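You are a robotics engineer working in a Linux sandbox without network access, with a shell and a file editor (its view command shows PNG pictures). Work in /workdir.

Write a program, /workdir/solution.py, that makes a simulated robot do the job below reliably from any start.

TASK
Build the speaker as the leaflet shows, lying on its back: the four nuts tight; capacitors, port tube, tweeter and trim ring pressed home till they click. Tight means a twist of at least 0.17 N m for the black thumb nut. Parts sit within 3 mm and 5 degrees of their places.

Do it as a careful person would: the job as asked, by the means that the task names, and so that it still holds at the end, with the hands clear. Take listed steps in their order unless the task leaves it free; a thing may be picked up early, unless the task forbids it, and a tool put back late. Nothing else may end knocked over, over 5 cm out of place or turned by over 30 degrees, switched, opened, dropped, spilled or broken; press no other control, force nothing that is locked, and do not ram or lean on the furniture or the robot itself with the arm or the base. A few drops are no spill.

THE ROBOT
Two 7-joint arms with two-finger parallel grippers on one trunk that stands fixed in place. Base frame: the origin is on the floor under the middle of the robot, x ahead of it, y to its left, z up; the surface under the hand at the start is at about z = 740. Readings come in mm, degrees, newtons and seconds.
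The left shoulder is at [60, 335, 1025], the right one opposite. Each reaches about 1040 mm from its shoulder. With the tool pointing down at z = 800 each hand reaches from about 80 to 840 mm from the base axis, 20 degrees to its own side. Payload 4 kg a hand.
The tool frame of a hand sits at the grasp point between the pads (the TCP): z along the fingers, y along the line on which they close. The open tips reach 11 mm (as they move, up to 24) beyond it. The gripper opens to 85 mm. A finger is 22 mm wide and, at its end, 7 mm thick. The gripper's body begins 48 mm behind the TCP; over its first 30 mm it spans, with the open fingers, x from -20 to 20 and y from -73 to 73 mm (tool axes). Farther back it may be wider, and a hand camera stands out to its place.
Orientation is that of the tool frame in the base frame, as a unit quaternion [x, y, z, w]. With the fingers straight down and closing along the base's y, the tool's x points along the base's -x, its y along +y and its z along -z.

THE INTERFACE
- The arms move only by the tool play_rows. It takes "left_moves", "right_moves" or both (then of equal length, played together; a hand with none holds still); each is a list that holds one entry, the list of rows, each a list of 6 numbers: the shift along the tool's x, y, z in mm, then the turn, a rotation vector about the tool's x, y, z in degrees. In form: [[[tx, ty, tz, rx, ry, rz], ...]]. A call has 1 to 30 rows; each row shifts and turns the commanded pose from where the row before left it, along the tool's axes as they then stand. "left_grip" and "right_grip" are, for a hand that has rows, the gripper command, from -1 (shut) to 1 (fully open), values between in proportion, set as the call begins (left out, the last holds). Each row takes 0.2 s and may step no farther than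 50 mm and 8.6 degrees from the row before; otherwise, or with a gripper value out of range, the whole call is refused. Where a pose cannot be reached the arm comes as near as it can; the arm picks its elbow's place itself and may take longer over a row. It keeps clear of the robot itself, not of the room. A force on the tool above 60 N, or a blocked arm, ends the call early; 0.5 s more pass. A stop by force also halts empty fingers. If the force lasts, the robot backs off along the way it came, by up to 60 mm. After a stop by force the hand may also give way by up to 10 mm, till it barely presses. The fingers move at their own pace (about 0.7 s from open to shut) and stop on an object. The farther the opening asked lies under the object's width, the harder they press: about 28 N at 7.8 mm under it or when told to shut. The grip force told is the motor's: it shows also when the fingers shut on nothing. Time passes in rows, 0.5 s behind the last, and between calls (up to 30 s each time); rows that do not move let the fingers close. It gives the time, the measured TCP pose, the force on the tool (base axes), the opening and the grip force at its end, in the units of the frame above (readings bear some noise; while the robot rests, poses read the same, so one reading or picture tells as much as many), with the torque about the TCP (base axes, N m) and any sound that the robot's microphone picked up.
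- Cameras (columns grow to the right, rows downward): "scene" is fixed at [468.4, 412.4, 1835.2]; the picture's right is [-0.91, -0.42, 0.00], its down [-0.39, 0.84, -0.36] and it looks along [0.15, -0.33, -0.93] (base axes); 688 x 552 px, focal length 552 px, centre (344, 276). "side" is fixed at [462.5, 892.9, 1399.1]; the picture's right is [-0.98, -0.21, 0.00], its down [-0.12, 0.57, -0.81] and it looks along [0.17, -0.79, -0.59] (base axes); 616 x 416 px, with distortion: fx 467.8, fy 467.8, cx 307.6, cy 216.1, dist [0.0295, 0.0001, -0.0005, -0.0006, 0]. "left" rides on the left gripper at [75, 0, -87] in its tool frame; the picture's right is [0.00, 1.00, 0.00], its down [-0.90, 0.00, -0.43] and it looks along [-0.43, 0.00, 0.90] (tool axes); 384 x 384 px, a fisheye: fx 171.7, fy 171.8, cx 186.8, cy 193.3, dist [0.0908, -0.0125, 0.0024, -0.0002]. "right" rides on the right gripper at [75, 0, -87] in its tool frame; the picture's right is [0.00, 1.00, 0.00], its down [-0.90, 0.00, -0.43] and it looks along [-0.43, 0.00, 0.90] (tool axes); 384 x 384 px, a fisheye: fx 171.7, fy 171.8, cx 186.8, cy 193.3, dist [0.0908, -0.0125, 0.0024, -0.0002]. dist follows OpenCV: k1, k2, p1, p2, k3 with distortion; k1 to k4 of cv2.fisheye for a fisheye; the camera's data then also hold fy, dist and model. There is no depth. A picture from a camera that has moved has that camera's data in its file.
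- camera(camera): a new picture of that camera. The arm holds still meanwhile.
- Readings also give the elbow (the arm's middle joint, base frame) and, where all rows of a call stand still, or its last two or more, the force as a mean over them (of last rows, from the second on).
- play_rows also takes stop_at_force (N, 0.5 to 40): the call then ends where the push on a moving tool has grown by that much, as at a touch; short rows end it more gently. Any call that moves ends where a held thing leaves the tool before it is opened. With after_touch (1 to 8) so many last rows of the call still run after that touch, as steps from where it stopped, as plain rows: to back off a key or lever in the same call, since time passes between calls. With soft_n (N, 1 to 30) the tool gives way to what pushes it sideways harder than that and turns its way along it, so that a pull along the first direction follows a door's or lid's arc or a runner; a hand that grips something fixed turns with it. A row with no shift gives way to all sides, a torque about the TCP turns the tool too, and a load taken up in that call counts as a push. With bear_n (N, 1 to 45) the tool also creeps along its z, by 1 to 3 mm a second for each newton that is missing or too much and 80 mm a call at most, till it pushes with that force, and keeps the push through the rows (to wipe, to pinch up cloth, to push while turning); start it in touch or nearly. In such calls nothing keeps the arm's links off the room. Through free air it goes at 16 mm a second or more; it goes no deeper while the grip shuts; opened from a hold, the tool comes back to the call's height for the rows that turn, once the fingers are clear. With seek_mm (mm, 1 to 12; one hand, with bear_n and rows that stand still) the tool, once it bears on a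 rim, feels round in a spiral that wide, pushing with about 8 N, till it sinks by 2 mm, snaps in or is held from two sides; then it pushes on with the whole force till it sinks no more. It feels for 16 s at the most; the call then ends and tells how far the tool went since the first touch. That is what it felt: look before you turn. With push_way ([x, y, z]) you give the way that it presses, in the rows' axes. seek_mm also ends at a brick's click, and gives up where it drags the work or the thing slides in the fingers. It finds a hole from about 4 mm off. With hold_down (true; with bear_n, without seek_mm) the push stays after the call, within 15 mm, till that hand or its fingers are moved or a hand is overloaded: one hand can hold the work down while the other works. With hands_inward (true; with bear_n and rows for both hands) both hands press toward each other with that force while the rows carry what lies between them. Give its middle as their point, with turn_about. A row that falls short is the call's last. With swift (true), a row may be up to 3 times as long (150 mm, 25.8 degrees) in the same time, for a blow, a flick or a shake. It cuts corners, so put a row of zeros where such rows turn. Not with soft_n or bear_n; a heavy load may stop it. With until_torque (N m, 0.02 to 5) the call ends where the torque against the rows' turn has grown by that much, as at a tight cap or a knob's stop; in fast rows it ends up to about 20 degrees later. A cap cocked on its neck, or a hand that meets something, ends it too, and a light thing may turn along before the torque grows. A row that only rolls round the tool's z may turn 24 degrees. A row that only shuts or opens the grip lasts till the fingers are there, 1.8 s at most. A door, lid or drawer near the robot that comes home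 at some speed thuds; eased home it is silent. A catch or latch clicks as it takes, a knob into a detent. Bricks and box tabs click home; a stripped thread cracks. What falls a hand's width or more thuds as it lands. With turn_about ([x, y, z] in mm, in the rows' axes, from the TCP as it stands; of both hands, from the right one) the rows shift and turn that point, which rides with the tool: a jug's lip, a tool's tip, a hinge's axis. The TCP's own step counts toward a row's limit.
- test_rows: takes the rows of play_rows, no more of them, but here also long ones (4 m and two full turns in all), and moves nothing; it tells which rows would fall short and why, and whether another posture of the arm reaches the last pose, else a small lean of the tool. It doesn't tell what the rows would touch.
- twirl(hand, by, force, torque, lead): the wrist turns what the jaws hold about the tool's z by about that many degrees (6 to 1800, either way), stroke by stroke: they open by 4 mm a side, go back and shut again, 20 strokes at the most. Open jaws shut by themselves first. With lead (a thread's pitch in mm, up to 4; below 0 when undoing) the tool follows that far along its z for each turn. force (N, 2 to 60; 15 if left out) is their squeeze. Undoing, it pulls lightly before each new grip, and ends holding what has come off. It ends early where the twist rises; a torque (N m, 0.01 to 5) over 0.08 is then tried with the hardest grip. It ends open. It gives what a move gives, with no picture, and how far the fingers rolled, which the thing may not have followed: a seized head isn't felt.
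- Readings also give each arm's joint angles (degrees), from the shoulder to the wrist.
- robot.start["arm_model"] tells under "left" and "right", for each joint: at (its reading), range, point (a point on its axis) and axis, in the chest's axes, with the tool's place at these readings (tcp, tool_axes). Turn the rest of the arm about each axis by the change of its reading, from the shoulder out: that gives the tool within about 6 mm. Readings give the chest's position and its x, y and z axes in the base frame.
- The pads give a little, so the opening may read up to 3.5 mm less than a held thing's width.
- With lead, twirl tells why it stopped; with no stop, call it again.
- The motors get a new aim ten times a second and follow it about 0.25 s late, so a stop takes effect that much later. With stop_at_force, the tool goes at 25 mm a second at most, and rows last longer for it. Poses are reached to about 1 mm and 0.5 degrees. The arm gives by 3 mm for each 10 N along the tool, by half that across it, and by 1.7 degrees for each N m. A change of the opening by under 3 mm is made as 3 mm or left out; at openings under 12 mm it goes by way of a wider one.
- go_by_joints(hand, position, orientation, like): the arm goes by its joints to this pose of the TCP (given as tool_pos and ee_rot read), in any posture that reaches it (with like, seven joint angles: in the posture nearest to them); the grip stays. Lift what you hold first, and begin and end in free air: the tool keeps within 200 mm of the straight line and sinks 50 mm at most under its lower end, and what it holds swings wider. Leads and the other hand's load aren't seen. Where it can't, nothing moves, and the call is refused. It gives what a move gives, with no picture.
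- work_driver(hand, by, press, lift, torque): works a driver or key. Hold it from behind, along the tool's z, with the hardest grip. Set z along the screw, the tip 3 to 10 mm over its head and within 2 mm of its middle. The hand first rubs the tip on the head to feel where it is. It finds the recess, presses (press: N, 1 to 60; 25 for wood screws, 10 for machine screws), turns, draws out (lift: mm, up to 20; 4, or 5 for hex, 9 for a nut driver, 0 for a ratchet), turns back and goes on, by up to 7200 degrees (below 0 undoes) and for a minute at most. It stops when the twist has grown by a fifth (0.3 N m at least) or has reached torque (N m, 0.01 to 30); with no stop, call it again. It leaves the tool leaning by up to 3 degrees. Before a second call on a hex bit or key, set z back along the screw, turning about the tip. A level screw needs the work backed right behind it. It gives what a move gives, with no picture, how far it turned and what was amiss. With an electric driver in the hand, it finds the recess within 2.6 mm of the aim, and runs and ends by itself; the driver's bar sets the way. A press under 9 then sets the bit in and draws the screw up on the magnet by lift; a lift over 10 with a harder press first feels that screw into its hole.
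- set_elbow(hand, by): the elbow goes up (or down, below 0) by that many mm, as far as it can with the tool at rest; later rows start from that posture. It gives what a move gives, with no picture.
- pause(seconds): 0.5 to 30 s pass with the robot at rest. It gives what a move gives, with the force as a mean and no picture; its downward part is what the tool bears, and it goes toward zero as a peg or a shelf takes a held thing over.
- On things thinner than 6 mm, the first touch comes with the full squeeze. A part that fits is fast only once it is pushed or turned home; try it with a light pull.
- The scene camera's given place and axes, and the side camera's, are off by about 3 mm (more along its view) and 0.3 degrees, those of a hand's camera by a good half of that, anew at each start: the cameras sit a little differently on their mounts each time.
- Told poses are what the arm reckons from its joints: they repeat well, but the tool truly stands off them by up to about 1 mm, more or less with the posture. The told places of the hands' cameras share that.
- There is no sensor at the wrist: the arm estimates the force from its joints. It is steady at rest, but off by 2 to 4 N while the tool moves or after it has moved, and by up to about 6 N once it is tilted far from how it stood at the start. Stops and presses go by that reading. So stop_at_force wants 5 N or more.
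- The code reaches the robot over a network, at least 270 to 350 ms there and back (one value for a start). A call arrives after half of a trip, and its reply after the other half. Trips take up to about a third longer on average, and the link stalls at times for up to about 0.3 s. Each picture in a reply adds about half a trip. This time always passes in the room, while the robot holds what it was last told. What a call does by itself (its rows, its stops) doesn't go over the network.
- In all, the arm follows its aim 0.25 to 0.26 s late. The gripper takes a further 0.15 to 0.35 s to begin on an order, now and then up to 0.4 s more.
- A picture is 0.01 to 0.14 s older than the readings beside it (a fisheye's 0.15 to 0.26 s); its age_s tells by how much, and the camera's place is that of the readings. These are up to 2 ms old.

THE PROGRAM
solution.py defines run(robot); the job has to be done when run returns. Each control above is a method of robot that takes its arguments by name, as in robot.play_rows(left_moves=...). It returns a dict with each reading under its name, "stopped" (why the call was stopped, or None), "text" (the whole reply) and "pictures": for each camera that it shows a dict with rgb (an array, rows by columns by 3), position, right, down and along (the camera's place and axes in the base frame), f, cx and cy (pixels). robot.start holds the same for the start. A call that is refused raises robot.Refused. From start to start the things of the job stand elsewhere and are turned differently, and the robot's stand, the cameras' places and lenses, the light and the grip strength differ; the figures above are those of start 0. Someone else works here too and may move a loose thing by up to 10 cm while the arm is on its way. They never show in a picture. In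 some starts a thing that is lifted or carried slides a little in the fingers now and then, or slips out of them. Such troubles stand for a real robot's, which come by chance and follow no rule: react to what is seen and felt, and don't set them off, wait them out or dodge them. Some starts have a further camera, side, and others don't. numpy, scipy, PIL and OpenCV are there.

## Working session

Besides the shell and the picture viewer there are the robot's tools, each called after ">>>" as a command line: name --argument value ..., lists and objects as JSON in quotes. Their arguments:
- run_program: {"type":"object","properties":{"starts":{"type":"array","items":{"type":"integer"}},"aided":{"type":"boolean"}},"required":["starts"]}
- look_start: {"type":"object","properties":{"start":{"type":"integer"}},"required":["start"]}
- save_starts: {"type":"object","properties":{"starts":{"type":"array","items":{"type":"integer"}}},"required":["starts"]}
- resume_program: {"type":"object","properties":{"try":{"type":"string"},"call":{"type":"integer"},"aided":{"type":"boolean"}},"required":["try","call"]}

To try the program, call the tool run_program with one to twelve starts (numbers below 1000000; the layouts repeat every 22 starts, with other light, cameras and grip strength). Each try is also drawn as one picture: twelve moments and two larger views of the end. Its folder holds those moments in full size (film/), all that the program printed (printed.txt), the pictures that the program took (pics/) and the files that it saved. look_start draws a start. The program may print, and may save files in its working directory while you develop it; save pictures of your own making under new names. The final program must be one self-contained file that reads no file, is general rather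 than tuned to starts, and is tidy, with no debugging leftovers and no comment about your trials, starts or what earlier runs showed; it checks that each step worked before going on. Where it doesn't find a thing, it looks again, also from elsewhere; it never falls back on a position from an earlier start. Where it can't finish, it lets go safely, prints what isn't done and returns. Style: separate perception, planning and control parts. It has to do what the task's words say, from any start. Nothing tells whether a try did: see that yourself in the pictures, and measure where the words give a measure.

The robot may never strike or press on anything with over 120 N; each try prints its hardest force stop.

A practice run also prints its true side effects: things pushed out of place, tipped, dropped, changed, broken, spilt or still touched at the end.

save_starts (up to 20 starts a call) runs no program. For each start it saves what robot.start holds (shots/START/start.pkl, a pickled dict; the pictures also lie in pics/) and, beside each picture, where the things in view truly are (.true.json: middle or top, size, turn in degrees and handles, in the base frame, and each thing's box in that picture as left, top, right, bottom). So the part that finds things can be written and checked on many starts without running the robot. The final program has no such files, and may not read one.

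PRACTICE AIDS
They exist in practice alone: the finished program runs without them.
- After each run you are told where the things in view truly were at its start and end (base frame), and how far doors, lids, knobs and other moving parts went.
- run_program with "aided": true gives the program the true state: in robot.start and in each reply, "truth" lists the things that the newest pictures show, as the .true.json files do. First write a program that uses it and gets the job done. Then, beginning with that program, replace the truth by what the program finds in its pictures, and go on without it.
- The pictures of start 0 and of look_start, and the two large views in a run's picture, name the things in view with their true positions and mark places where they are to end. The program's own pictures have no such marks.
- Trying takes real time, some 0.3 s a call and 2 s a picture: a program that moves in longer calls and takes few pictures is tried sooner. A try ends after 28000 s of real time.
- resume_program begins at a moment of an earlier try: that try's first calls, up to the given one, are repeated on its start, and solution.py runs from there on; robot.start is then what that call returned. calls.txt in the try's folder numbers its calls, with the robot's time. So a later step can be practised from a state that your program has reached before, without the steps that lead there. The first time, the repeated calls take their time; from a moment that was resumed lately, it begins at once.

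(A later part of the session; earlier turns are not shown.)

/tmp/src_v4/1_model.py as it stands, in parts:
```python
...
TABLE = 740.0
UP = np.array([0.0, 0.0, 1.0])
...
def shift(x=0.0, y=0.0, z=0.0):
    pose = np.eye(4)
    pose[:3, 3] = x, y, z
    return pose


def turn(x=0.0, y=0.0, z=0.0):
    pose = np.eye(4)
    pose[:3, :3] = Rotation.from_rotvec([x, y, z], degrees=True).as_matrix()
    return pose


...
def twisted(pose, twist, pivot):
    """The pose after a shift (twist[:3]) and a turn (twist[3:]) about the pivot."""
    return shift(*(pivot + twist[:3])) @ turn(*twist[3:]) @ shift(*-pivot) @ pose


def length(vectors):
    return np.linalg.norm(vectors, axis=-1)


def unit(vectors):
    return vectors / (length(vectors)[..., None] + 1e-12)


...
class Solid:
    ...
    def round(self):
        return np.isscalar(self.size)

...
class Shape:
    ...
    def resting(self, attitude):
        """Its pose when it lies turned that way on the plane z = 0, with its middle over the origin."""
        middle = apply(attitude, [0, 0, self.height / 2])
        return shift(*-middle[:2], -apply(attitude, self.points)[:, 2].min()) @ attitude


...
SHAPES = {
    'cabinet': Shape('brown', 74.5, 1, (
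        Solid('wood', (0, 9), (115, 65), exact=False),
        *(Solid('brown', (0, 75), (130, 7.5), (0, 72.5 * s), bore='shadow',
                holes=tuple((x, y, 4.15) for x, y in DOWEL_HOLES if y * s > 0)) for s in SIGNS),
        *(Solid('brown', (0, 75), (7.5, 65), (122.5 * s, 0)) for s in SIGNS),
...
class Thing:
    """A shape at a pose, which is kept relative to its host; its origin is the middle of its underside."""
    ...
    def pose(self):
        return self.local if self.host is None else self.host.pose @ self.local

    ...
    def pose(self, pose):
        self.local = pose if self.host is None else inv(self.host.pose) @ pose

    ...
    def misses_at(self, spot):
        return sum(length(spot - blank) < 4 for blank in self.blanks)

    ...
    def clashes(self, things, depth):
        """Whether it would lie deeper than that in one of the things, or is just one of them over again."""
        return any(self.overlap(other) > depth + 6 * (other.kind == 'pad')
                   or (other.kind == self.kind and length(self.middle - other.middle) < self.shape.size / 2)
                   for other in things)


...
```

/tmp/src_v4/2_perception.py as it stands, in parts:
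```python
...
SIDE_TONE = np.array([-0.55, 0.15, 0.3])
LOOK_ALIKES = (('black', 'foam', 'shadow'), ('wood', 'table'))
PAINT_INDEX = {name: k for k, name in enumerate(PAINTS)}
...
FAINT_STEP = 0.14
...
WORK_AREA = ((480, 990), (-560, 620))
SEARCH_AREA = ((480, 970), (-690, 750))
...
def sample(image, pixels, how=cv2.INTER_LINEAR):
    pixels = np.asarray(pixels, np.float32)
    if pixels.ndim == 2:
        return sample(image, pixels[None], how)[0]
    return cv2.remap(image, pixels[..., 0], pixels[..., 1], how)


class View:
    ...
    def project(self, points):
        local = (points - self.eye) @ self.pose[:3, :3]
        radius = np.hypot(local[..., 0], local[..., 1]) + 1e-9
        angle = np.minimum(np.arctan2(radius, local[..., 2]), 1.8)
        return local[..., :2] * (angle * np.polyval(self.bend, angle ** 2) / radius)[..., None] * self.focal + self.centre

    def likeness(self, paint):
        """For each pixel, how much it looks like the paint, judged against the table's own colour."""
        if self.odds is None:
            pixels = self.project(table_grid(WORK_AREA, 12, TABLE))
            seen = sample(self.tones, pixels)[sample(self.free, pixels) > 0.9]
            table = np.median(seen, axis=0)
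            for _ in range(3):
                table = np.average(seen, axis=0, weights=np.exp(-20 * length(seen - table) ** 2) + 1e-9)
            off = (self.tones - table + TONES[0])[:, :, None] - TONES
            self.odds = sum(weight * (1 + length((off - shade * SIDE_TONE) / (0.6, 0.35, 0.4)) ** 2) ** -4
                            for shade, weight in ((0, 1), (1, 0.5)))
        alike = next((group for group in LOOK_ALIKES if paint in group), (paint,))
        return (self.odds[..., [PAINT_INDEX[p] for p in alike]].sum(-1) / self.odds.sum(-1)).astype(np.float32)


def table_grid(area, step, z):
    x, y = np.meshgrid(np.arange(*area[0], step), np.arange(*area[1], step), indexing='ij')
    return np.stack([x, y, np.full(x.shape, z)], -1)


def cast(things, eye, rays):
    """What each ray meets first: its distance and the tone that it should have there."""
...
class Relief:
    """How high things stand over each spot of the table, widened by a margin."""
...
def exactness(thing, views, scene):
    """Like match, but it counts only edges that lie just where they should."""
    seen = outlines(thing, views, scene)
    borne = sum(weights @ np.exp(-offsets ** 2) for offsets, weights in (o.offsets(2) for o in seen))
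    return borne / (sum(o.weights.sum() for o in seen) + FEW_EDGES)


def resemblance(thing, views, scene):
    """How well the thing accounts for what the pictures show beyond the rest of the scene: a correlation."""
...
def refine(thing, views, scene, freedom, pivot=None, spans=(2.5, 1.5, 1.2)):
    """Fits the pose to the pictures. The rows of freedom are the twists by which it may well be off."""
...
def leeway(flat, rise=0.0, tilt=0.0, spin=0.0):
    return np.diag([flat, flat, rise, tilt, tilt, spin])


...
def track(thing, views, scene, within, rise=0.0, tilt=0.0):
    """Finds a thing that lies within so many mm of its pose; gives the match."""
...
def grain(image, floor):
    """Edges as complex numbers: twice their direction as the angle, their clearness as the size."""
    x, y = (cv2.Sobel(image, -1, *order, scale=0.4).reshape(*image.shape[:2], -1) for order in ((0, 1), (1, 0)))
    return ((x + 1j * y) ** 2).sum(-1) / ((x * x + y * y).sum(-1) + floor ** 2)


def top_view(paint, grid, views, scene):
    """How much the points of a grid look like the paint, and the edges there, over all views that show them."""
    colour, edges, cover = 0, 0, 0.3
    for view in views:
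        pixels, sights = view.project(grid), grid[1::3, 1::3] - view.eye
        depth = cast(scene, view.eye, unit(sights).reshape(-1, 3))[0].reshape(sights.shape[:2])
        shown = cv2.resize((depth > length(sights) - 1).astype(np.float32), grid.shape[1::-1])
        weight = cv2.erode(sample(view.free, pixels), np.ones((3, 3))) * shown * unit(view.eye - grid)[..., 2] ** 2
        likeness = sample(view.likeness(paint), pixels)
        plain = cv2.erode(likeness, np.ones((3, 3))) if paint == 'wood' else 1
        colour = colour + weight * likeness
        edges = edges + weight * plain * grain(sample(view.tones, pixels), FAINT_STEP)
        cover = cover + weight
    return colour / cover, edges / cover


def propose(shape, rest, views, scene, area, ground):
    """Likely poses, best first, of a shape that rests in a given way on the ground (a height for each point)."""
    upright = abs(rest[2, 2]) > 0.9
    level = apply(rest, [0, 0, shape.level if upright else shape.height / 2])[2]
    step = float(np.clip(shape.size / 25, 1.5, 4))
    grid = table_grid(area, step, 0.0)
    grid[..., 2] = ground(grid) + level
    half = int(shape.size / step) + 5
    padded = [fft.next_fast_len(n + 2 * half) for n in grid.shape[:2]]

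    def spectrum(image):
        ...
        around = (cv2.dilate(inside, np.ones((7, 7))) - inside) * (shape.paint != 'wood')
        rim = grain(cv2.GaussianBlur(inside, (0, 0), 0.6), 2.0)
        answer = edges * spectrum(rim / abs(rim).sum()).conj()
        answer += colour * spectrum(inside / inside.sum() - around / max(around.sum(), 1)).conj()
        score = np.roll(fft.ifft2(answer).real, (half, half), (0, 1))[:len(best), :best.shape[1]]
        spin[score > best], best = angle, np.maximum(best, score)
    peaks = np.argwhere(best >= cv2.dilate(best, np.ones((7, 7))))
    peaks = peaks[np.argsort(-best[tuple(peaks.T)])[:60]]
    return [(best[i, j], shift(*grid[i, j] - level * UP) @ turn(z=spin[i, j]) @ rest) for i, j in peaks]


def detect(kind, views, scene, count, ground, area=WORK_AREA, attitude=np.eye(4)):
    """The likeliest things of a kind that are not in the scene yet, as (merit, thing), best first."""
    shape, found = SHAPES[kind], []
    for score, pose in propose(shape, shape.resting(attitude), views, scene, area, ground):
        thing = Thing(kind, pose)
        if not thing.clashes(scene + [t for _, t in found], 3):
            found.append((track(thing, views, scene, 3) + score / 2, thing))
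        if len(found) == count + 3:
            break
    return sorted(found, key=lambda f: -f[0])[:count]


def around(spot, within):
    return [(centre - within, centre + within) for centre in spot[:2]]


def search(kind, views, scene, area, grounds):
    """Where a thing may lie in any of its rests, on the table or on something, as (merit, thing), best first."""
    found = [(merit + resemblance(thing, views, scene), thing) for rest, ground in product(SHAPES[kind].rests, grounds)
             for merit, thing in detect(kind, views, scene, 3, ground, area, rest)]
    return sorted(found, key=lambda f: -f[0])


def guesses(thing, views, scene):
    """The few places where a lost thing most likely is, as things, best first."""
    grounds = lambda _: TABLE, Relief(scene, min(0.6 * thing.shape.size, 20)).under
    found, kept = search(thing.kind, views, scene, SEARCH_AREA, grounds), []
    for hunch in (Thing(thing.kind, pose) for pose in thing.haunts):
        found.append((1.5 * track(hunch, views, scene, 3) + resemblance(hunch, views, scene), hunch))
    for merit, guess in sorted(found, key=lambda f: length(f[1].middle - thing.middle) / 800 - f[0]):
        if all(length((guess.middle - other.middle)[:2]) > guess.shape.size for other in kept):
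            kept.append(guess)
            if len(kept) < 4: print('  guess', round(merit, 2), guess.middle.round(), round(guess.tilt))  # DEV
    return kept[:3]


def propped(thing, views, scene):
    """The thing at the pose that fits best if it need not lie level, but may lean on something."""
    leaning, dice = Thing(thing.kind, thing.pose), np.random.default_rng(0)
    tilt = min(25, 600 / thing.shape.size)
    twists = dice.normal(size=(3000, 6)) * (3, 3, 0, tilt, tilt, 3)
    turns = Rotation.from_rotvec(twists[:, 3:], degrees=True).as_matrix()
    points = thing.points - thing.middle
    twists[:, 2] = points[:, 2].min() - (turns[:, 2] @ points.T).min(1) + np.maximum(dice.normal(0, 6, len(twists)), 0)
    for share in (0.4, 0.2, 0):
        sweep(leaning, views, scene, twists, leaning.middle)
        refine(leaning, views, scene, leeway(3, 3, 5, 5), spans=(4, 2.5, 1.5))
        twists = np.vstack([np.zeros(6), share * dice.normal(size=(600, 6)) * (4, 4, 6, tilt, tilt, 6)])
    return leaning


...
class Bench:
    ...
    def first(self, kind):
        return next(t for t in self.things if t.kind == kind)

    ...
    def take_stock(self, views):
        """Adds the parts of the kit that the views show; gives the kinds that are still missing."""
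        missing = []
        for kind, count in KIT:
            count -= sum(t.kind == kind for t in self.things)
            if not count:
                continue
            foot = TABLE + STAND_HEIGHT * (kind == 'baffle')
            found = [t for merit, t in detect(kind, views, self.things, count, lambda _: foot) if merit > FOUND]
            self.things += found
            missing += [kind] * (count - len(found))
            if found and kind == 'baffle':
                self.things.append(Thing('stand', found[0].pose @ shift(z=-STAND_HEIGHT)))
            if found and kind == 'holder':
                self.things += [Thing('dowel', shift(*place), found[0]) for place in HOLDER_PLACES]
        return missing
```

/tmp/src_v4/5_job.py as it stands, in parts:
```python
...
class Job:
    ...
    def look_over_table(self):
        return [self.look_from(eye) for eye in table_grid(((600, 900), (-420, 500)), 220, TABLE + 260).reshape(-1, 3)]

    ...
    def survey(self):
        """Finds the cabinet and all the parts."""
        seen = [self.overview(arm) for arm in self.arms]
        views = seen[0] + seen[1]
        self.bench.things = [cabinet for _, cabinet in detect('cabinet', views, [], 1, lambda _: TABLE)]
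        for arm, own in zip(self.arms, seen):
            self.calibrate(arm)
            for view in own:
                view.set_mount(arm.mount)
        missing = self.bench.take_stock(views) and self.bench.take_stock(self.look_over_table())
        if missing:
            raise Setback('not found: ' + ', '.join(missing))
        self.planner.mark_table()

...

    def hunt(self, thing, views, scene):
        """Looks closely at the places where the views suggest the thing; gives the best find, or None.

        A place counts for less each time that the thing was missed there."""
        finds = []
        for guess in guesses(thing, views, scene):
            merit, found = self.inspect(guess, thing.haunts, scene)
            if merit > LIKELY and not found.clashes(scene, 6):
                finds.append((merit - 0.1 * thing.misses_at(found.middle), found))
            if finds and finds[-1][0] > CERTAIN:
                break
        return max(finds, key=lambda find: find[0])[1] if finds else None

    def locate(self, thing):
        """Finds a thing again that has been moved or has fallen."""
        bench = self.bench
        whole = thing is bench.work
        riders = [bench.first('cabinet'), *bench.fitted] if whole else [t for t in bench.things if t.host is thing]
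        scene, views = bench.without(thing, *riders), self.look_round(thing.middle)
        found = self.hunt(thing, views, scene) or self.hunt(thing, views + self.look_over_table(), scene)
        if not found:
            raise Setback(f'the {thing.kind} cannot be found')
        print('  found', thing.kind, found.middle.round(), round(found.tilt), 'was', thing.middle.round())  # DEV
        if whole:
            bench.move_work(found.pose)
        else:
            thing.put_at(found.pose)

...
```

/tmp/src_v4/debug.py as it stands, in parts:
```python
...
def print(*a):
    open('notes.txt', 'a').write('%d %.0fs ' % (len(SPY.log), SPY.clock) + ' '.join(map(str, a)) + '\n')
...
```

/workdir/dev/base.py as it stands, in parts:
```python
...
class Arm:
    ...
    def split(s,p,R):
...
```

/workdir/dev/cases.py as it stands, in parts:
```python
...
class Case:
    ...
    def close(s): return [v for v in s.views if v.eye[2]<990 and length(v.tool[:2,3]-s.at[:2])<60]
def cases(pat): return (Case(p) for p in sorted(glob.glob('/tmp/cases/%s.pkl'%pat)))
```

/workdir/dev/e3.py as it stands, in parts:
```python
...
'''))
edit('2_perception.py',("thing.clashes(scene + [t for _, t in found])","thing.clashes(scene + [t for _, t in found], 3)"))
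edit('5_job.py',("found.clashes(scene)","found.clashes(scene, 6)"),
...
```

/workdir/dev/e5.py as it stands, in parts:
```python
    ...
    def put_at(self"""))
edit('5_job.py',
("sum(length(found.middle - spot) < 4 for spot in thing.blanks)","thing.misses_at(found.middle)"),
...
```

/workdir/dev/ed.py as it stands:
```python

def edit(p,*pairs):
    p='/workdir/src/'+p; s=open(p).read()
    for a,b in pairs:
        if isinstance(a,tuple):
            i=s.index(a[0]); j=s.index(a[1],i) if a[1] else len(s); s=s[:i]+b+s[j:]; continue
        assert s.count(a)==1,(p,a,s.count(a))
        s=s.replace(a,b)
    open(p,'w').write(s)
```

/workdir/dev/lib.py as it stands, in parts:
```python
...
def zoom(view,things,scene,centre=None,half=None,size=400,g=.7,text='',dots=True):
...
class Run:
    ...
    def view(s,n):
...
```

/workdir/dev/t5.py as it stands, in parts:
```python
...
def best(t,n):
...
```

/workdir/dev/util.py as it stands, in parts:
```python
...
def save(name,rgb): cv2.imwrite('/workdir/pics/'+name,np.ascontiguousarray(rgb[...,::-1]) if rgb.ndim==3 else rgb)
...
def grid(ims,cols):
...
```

```bash
cd /workdir/dev; export OMP_NUM_THREADS=1; python3 - <<'E'
from ed import edit
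edit('2_perception.py',
("""                            for shade, weight in ((0, 1), (1, 0.5)))
""","""                            for shade, weight in ((0, 1), (1, 0.5))).astype(np.float32)
"""),
("""        return (self.odds[..., [PAINT_INDEX[p] for p in alike]].sum(-1) / self.odds.sum(-1)).astype(np.float32)
""","""        return self.odds[..., [PAINT_INDEX[p] for p in alike]].sum(-1) / self.odds.sum(-1)

    def calm(self, scene):
        \"\"\"For each pixel, 0 if the scene has an edge there, else 1.\"\"\"
        flat = (np.indices(self.rgb.shape[1::-1]).T - self.centre) / self.focal
        angles = np.linspace(0, 1.8, 200)
        angle = np.interp(length(flat), angles * np.polyval(self.bend, angles ** 2), angles)[..., None]
        rays = np.concatenate([unit(flat) * np.sin(angle), np.cos(angle)], -1) @ self.pose[:3, :3].T
        tones = cast(scene, self.eye, rays.reshape(-1, 3))[1].reshape(rays.shape)
        return (length(cv2.morphologyEx(tones, cv2.MORPH_GRADIENT, np.ones((5, 5)))) < 0.2).astype(np.float32)
"""),
("""        likeness = sample(view.likeness(paint), pixels)
        plain = cv2.erode(likeness, np.ones((3, 3))) if paint == 'wood' else 1
        colour = colour + weight * likeness
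        edges = edges + weight * plain * grain(sample(view.tones, pixels), FAINT_STEP)
""","""        likeness, lines = sample(view.likeness(paint), pixels), grain(sample(view.tones, pixels), FAINT_STEP)
        if paint == 'wood':  # It has the table's colour, so it is told by edges that nothing else accounts for.
            likeness, lines = likeness / 4, lines * sample(view.calm(scene), pixels)
        colour = colour + weight * likeness
        edges = edges + weight * lines
"""),
(("def detect(","def around("),'''def shortlist(scored, views, scene, count):
    """Fits so many of the best-scored things to the pictures, leaving out those that have no room: (merit, thing)."""
    found = []
    for score, thing in scored:
        if len(found) < count and not thing.clashes(scene + [t for _, t in found], 3):
            found.append((track(thing, views, scene, 3) + score / 2, thing))
    return sorted(found, key=lambda f: -f[0])


def detect(kind, views, scene, count, foot=TABLE):
    """The likeliest upright things of a kind that are not in the scene yet, as (merit, thing), best first."""
    return shortlist(propose(kind, np.eye(4), views, scene, WORK_AREA, lambda _: foot), views, scene, count + 3)[:count]


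'''),
('''def propose(shape, rest, views, scene, area, ground):
    """Likely poses, best first, of a shape that rests in a given way on the ground (a height for each point)."""
''','''def propose(kind, attitude, views, scene, area, ground):
    """Where a thing may lie that way up on the ground (a height for each point), as (score, thing), best first."""
    shape = SHAPES[kind]
    rest = shape.resting(attitude)
'''),
("return [(best[i, j], shift(*grid[i, j] - level * UP) @ turn(z=spin[i, j]) @ rest) for i, j in peaks]",
 "return [(best[i, j], Thing(kind, shift(*grid[i, j] - level * UP) @ turn(z=spin[i, j]) @ rest)) for i, j in peaks]"),
(("    found = [(merit + resemblance(thing, views, scene), thing) for rest, ground","    return sorted(found, key=lambda f: -f[0])\n\n\ndef guesses"),
'''    found = []
    for rest, ground in product(SHAPES[kind].rests, grounds):
        scored = propose(kind, rest, views, scene, area, ground)
        scored.sort(key=lambda f: -f[0] - resemblance(f[1], views, scene))
        found += [(merit + resemblance(t, views, scene), t) for merit, t in shortlist(scored, views, scene, 6)]
'''),
("def guesses(thing, views, scene):","def guesses(thing, views, scene, area):"),
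("grounds = lambda _: TABLE, Relief(scene, min(0.6 * thing.shape.size, 20)).under",
 "grounds = [lambda _: TABLE] + [Relief(scene, margin).under for margin in (0, min(0.6 * thing.shape.size, 20))]"),
("search(thing.kind, views, scene, SEARCH_AREA, grounds), []","search(thing.kind, views, scene, area, grounds), []"),
("""    for merit, guess in sorted(found, key=lambda f: length(f[1].middle - thing.middle) / 800 - f[0]):
""","""    found.sort(key=lambda f: length(f[1].middle - thing.middle) / 800 + 0.3 * thing.misses_at(f[1].middle) - f[0])
    for merit, guess in found:
"""),
("detect(kind, views, self.things, count, lambda _: foot)","detect(kind, views, self.things, count, foot)"),
)
edit('5_job.py',("detect('cabinet', views, [], 1, lambda _: TABLE)","detect('cabinet', views, [], 1)"))
E
cat > t44.py <<'E'
from cases import *
import lib
lib.print=lambda *a:None
for c in cases(sys.argv[1]):
    if not c.true: continue
    V=c.views[:3];t0=time.time();G=guesses(c.thing,V,c.scene,around(c.thing.middle,160))
    print(c.name,'t',c.true.get('tilt'),'z',c.at[2],'moved %.0f'%length((c.at-c.thing.middle)[:2]),[round(length(g.middle-c.at)) for g in G],'%.0fs'%(time.time()-t0),flush=True)
E
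ls /tmp/cases | wc -l; (python3 t44.py '[a-c]*' > /tmp/o1 2>&1 &) ; python3 t44.py 'dowel*'; cat /tmp/o1
```

```text
118
dowel_017_17_370 t 0 z 769.0 moved 4 [1, 131, 109] 7s
dowel_017_17_440 t 0 z 769.0 moved 0 [0, 123, 127] 5s
dowel_017_21_226 t 90 z 758.0 moved 12 [1, 139, 126] 6s
dowel_017_24_304 t 57 z 751.0 moved 15 [8, 134, 107] 6s
dowel_017_25_285 t 0 z 769.0 moved 1 [0, 146, 126] 6s
dowel_022_56_1016 t 0 z 755.0 moved 25 [1, 58, 121] 9s
dowel_022_56_282 t 0 z 764.0 moved 53 [178, 124, 114] 9s
dowel_022_56_625 t 90 z 744.0 moved 65 [5, 50, 224] 7s
dowel_022_58_461 t 90 z 744.0 moved 40 [1, 55, 50] 7s
dowel_022_59_413 t 0 z 769.0 moved 30 [1, 155, 105] 6s
dowel_022_60_314 t 90 z 744.0 moved 69 [1, 168, 57] 7s
dowel_022_61_190 t 90 z 744.0 moved 63 [115, 150, 130] 8s
dowel_022_62_194 t 90 z 744.0 moved 37 [2, 54, 78] 8s
dowel_022_62_287 t 90 z 744.0 moved 59 [0, 125, 170] 6s
dowel_022_63_381 t 0 z 764.0 moved 56 [1, 77, 131] 9s
dowel_022_64_211 t 0 z 771.0 moved 19 [1, 77, 77] 11s
dowel_022_65_284 t 90 z 744.0 moved 33 [1, 125, 96] 7s
dowel_022_65_358 t 90 z 744.0 moved 26 [1, 133, 167] 7s
baffle_017_21_305 t 0 z 760.0 moved 2 [1, 159] 11s
baffle_017_25_363 t 0 z 760.0 moved 2 [1, 217] 10s
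baffle_022_58_607 t 22 z 798.0 moved 8 [77, 112, 210] 14s
baffle_022_62_375 t 16 z 786.0 moved 36 [74, 116, 140] 12s
baffle_022_63_601 t 0 z 760.0 moved 22 [0] 11s
baffle_022_64_673 t 0 z 760.0 moved 31 [1] 10s
baffle_022_65_451 t 22 z 799.0 moved 53 [76, 112, 186] 13s
board_017_25_38 t 0 z 750.0 moved 10 [1, 63, 143] 22s
board_019_47_58 t 178 z 750.0 moved 60 [1, 117, 109] 25s
```

```bash
cd /workdir/dev; export OMP_NUM_THREADS=1; python3 - <<'E'
from ed import edit
edit('5_job.py',
("def hunt(self, thing, views, scene):","def hunt(self, thing, views, scene, area):"),
("guesses(thing, views, scene):","guesses(thing, views, scene, area):"),
("""found.middle), found))
""","""found.middle), found))
            else:
                thing.blanks.append(guess.middle)
"""),
("""        found = self.hunt(thing, views, scene) or self.hunt(thing, views + self.look_over_table(), scene)
""","""        found = (self.hunt(thing, views, scene, around(thing.middle, 140 + thing.shape.size))
                 or self.hunt(thing, views + self.look_over_table(), scene, SEARCH_AREA))
"""))
edit('2_perception.py',
("return [(centre - within, centre + within) for centre in spot[:2]]","return [np.clip((centre - within, centre + within), low - 40, high + 40) for centre, (low, high) in zip(spot, SEARCH_AREA)]"))
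edit('2_perception.py',
("return [np.clip((centre - within, centre + within), low - 40, high + 40) for centre, (low, high) in zip(spot, SEARCH_AREA)]","return [(centre - within, centre + within) for centre in spot[:2]]"))
E
tail -n +10 /tmp/o1; (python3 t44.py '[e-z]*' > /tmp/o2 2>&1 &)
cat > t45.py <<'E'
from cases import *
ims=[]
for n in 'baffle_022_58_607 baffle_022_62_375 baffle_022_65_451 pad_022_56_132 pad_022_59_195 woofer_022_60_581'.split():
    c=next(cases(n));V=c.views[:3];print(n,c.true,len(c.views),len(c.close()))
    ims+=[zoom(v,[c.thing],c.scene,c.at,size=260,text=n,dots=False) for v in (V+c.close()+V)[:6]]
save('a.png',grid(ims,6))
E
python3 t45.py
```

```text
board_022_58_38 t 19 z 773.0 moved 81 [14, 153, 217] 22s
board_022_60_38 t 178 z 750.0 moved 17 [1, 82, 112] 22s
board_022_61_38 t 0 z 825.0 moved 44 [1, 116, 93] 24s
board_022_65_38 t 0 z 825.0 moved 38 [1, 127, 183] 24s
brace_017_17_292 t 90 z 746.0 moved 10 [1, 149, 153] 14s
brace_017_24_236 t 90 z 746.0 moved 23 [1, 116, 94] 14s
brace_017_25_237 t 0 z 755.0 moved 5 [1, 113, 131] 13s
brace_019_44_149 t 0 z 755.0 moved 53 [0, 188, 85] 25s
brace_022_56_242 t 0 z 755.0 moved 51 [0, 166, 69] 18s
brace_022_59_287 t 0 z 755.0 moved 58 [0, 181, 146] 13s
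brace_022_63_307 t 0 z 755.0 moved 51 [1, 111, 133] 13s
brace_022_65_250 t 6 z 762.0 moved 51 [7, 162, 160] 13s
capacitor_017_17_118 t 90 z 748.0 moved 109 [1, 212, 99] 9s
capacitor_017_17_52 t 90 z 748.0 moved 83 [0, 153, 246] 9s
capacitor_017_20_108 t 90 z 748.0 moved 119 [2, 270, 267] 9s
capacitor_017_20_72 t 0 z 752.0 moved 14 [1, 50, 135] 8s
capacitor_017_21_118 t 0 z 752.0 moved 13 [1, 154, 16] 8s
capacitor_017_21_52 t 90 z 748.0 moved 62 [2, 216, 129] 9s
capacitor_017_23_132 t 0 z 752.0 moved 15 [20, 155, 115] 8s
baffle_022_58_607 {'name': 'speaker baffle', 'centre': [646.0, 288.0, 798.0], 'size': [260.0, 160.0, 12.0], 'yaw': -85.0, 'tilt': 22, 'foot_top_z': [740.0, 856.0]} 37 4
baffle_022_62_375 {'name': 'speaker baffle', 'centre': [650.0, 320.0, 786.0], 'size': [260.0, 160.0, 12.0], 'yaw': -87.0, 'tilt': 16, 'foot_top_z': [742.0, 831.0]} 15 0
baffle_022_65_451 {'name': 'speaker baffle', 'centre': [643.0, 261.0, 799.0], 'size': [260.0, 160.0, 12.0], 'yaw': -89.0, 'tilt': 22, 'foot_top_z': [741.0, 856.0]} 37 0
pad_022_56_132 {'name': 'damping pad', 'centre': [619.0, 25.0, 776.0], 'size': [75.0, 34.0, 25.0], 'yaw': -100.0, 'tilt': 45, 'foot_top_z': [753.0, 799.0]} 15 3
pad_022_59_195 {'name': 'damping pad', 'centre': [605.0, 28.0, 774.0], 'size': [75.0, 34.0, 25.0], 'yaw': -94.0, 'tilt': 56, 'foot_top_z': [751.0, 798.0]} 15 2
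woofer_022_60_581 {'name': 'woofer', 'centre': [752.0, 118.0, 783.0], 'size': [104.0, 104.0, 67.0], 'yaw': -110.0, 'tilt': 25, 'foot_top_z': [723.0, 843.0]} 7 0
```

View /workdir/pics/a.png

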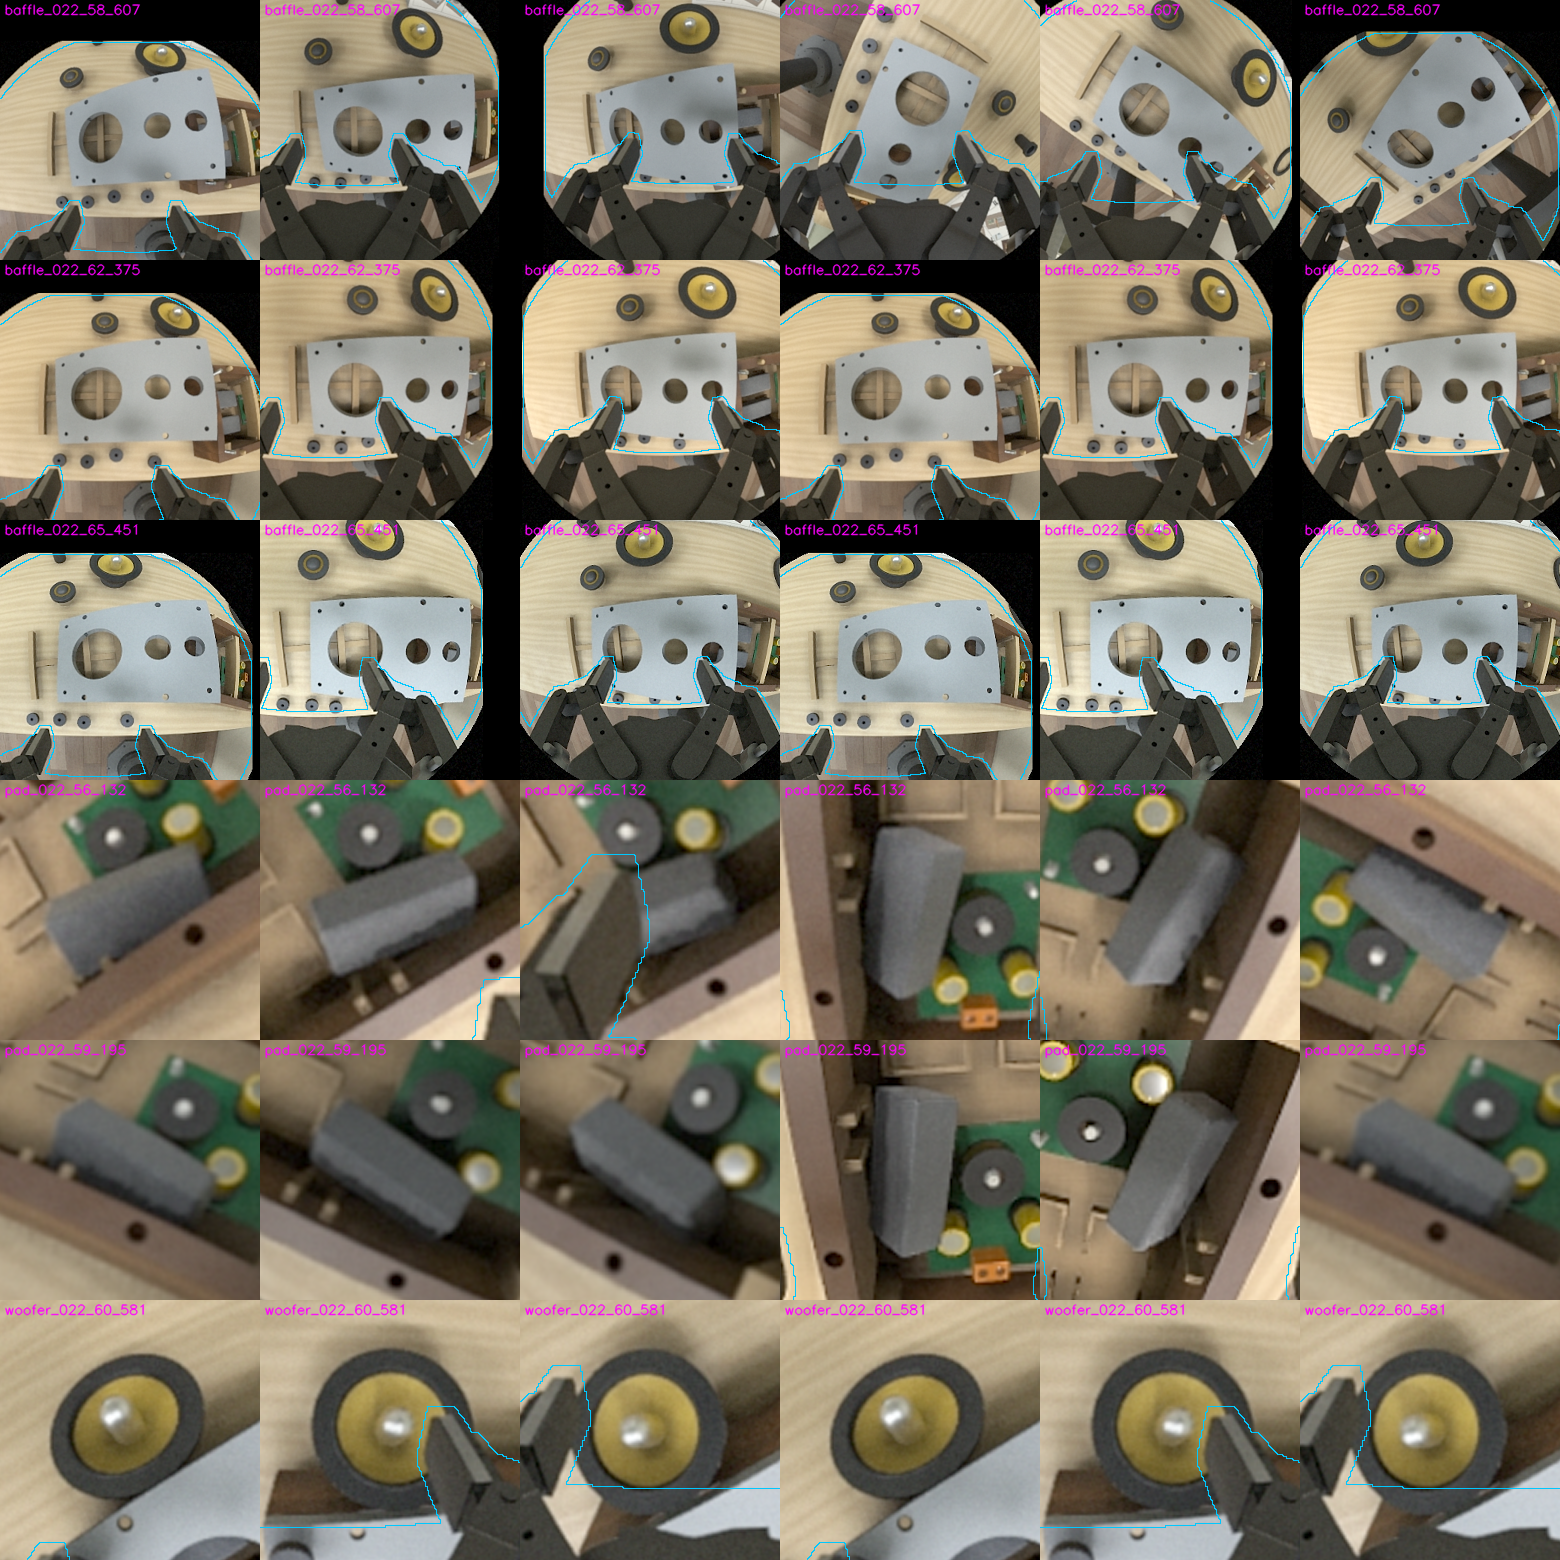

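```bash
cd /workdir/dev; export OMP_NUM_THREADS=1; python3 - <<'E'
from ed import edit
edit('2_perception.py',
(("    def likeness(self, paint):","        if self.odds is None:"),'''    def likeness(self, *paints):
        """For each pixel, how much it looks like one of the paints, judged against the table's own colour."""
'''),
("""        alike = next((group for group in LOOK_ALIKES if paint in group), (paint,))
""","""        alike = set(paints).union(*(group for group in LOOK_ALIKES if group & set(paints)))
"""),
("LOOK_ALIKES = (('black', 'foam', 'shadow'), ('wood', 'table'))","LOOK_ALIKES = ({'black', 'foam', 'shadow'}, {'wood', 'table'})"),
(("    def calm(self, scene):","\n\ndef table_grid"),'''    def render(self, scene):
        """The depth and the tone that each pixel should have."""
        flat = (np.indices(self.rgb.shape[1::-1]).T - self.centre) / self.focal
        angles = np.linspace(0, 1.8, 200)
        angle = np.interp(length(flat), angles * np.polyval(self.bend, angles ** 2), angles)[..., None]
        rays = np.concatenate([unit(flat) * np.sin(angle), np.cos(angle)], -1) @ self.pose[:3, :3].T
        depth, tones = cast(scene, self.eye, rays.reshape(-1, 3))
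        return depth.reshape(rays.shape[:2]), tones.reshape(rays.shape)

    def calm(self, scene):
        """For each pixel, 0 if the scene has an edge there, else 1."""
        steps = cv2.morphologyEx(self.render(scene)[1], cv2.MORPH_GRADIENT, np.ones((5, 5)))
        return (length(steps) < 0.2).astype(np.float32)

    def strays(self, thing, scene):
        """For each pixel, how far it is from those that have the thing's colours or where it would be hidden."""
        hidden = (self.render(scene)[0] < length(thing.middle - self.eye) - 20) | (self.free < 0.5)
        coloured = self.likeness(*(solid.paint for solid in thing.shape.solids if solid.paint != 'table')) > 0.5
        return cv2.distanceTransform((~(hidden | coloured)).astype(np.uint8), cv2.DIST_L2, 3)
'''),
("def propped(thing, views, scene):",'''def silhouetted(thing, views, scene):
    """The thing at a pose, however tilted, in which it lies within the patches of its colours in all views."""
    dice, size = np.random.default_rng(0), thing.shape.size
    strays, points = [view.strays(thing, scene) for view in views], dice.choice(thing.points, 150) - thing.middle
    spread = np.repeat([size / 3, 25], 3)
    twists = dice.normal(size=(500, 6)) * spread
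    for _ in range(20):
        turns = Rotation.from_rotvec(twists[:, 3:], degrees=True).as_matrix()
        moved = points @ turns.transpose(0, 2, 1) + thing.middle + twists[:, None, :3]
        cost = sum(sample(stray, view.project(moved)).mean(1) for stray, view in zip(strays, views))
        cost += np.maximum(TABLE - moved[..., 2].min(1), 0) + length(twists / spread) / 50
        best = twists[np.argsort(cost)[:50]]
        twists = dice.multivariate_normal(best.mean(0), 1.5 * np.cov(best.T), len(twists))
    return Thing(thing.kind, twisted(thing.pose, best[0], thing.middle))


def propped(thing, views, scene):'''))
E
cat > t46.py <<'E'
from cases import *
import lib
lib.print=lambda *a:None
ims=[]
for n in 'baffle_022_58_607 baffle_022_62_375 baffle_022_65_451 pad_022_56_132 pad_022_59_195 woofer_022_60_581'.split():
    c=next(cases(n));V=c.views[:3];sc=c.scene;g=guesses(c.thing,V,sc,around(c.thing.middle,140+c.thing.shape.size))[0]
    for W in (V,c.views[:7]):
        t0=time.time();s=silhouetted(g,W,sc);t1=time.time()-t0;p=Thing(s.kind,s.pose);refine(p,W,sc,leeway(5,5,8,8),spans=(6,4,2.5,1.5))
        print(n,len(W),c.true['tilt'],*['off %.0f t%.0f ex %.2f res %.2f |'%(length(t.middle-c.at),t.tilt,exactness(t,W,sc),resemblance(t,W,sc)) for t in (g,s,p)],'%.1fs'%t1)
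    ims+=[zoom(v,[p],sc,c.at,size=260,text=n) for v in W[1::2]]
    for v in W[1::2]:
        v.rgb=np.repeat(np.clip(255-40*v.strays(g,sc),0,255)[...,None],3,-1);ims+=[zoom(v,[s],sc,c.at,size=260)]
save('a.png',grid(ims,6))
E
python3 t46.py
```

```text
baffle_022_58_607 3 22 off 89 t0 ex 0.17 res 0.39 | off 209 t52 ex 0.00 res 0.00 | off 209 t52 ex 0.00 res 0.00 | 0.8s
baffle_022_58_607 7 22 off 89 t0 ex 0.14 res 0.33 | off 217 t12 ex 0.00 res -0.33 | off 217 t12 ex 0.00 res -0.33 | 3.3s
baffle_022_62_375 3 16 off 76 t0 ex 0.13 res 0.42 | off 222 t39 ex 0.00 res 0.00 | off 222 t39 ex 0.00 res 0.00 | 0.5s
baffle_022_62_375 7 16 off 76 t0 ex 0.11 res 0.38 | off 226 t18 ex 0.00 res 0.06 | off 226 t18 ex 0.00 res 0.06 | 3.0s
baffle_022_65_451 3 22 off 76 t0 ex 0.15 res 0.41 | off 214 t45 ex 0.00 res 0.00 | off 214 t45 ex 0.00 res 0.00 | 0.5s
baffle_022_65_451 7 22 off 76 t0 ex 0.12 res 0.36 | off 220 t9 ex 0.00 res 0.00 | off 220 t9 ex 0.00 res 0.00 | 3.6s
pad_022_56_132 3 45 off 5 t0 ex 0.36 res 0.73 | off 8 t9 ex 0.16 res 0.66 | off 1 t11 ex 0.39 res 0.75 | 1.0s
pad_022_56_132 7 45 off 5 t0 ex 0.28 res 0.72 | off 30 t79 ex 0.12 res 0.39 | off 31 t85 ex 0.14 res 0.40 | 3.6s
pad_022_59_195 3 56 off 6 t0 ex 0.29 res 0.71 | off 7 t12 ex 0.10 res 0.55 | off 2 t7 ex 0.44 res 0.70 | 0.7s
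pad_022_59_195 7 56 off 6 t0 ex 0.26 res 0.71 | off 6 t72 ex 0.12 res 0.61 | off 3 t73 ex 0.40 res 0.67 | 3.1s
woofer_022_60_581 3 25 off 8 t156 ex 0.29 res 0.27 | off 70 t112 ex 0.09 res -0.04 | off 74 t118 ex 0.28 res -0.03 | 0.8s
woofer_022_60_581 7 25 off 8 t156 ex 0.29 res 0.23 | off 75 t101 ex 0.04 res -0.21 | off 67 t88 ex 0.12 res 0.06 | 3.5s
```

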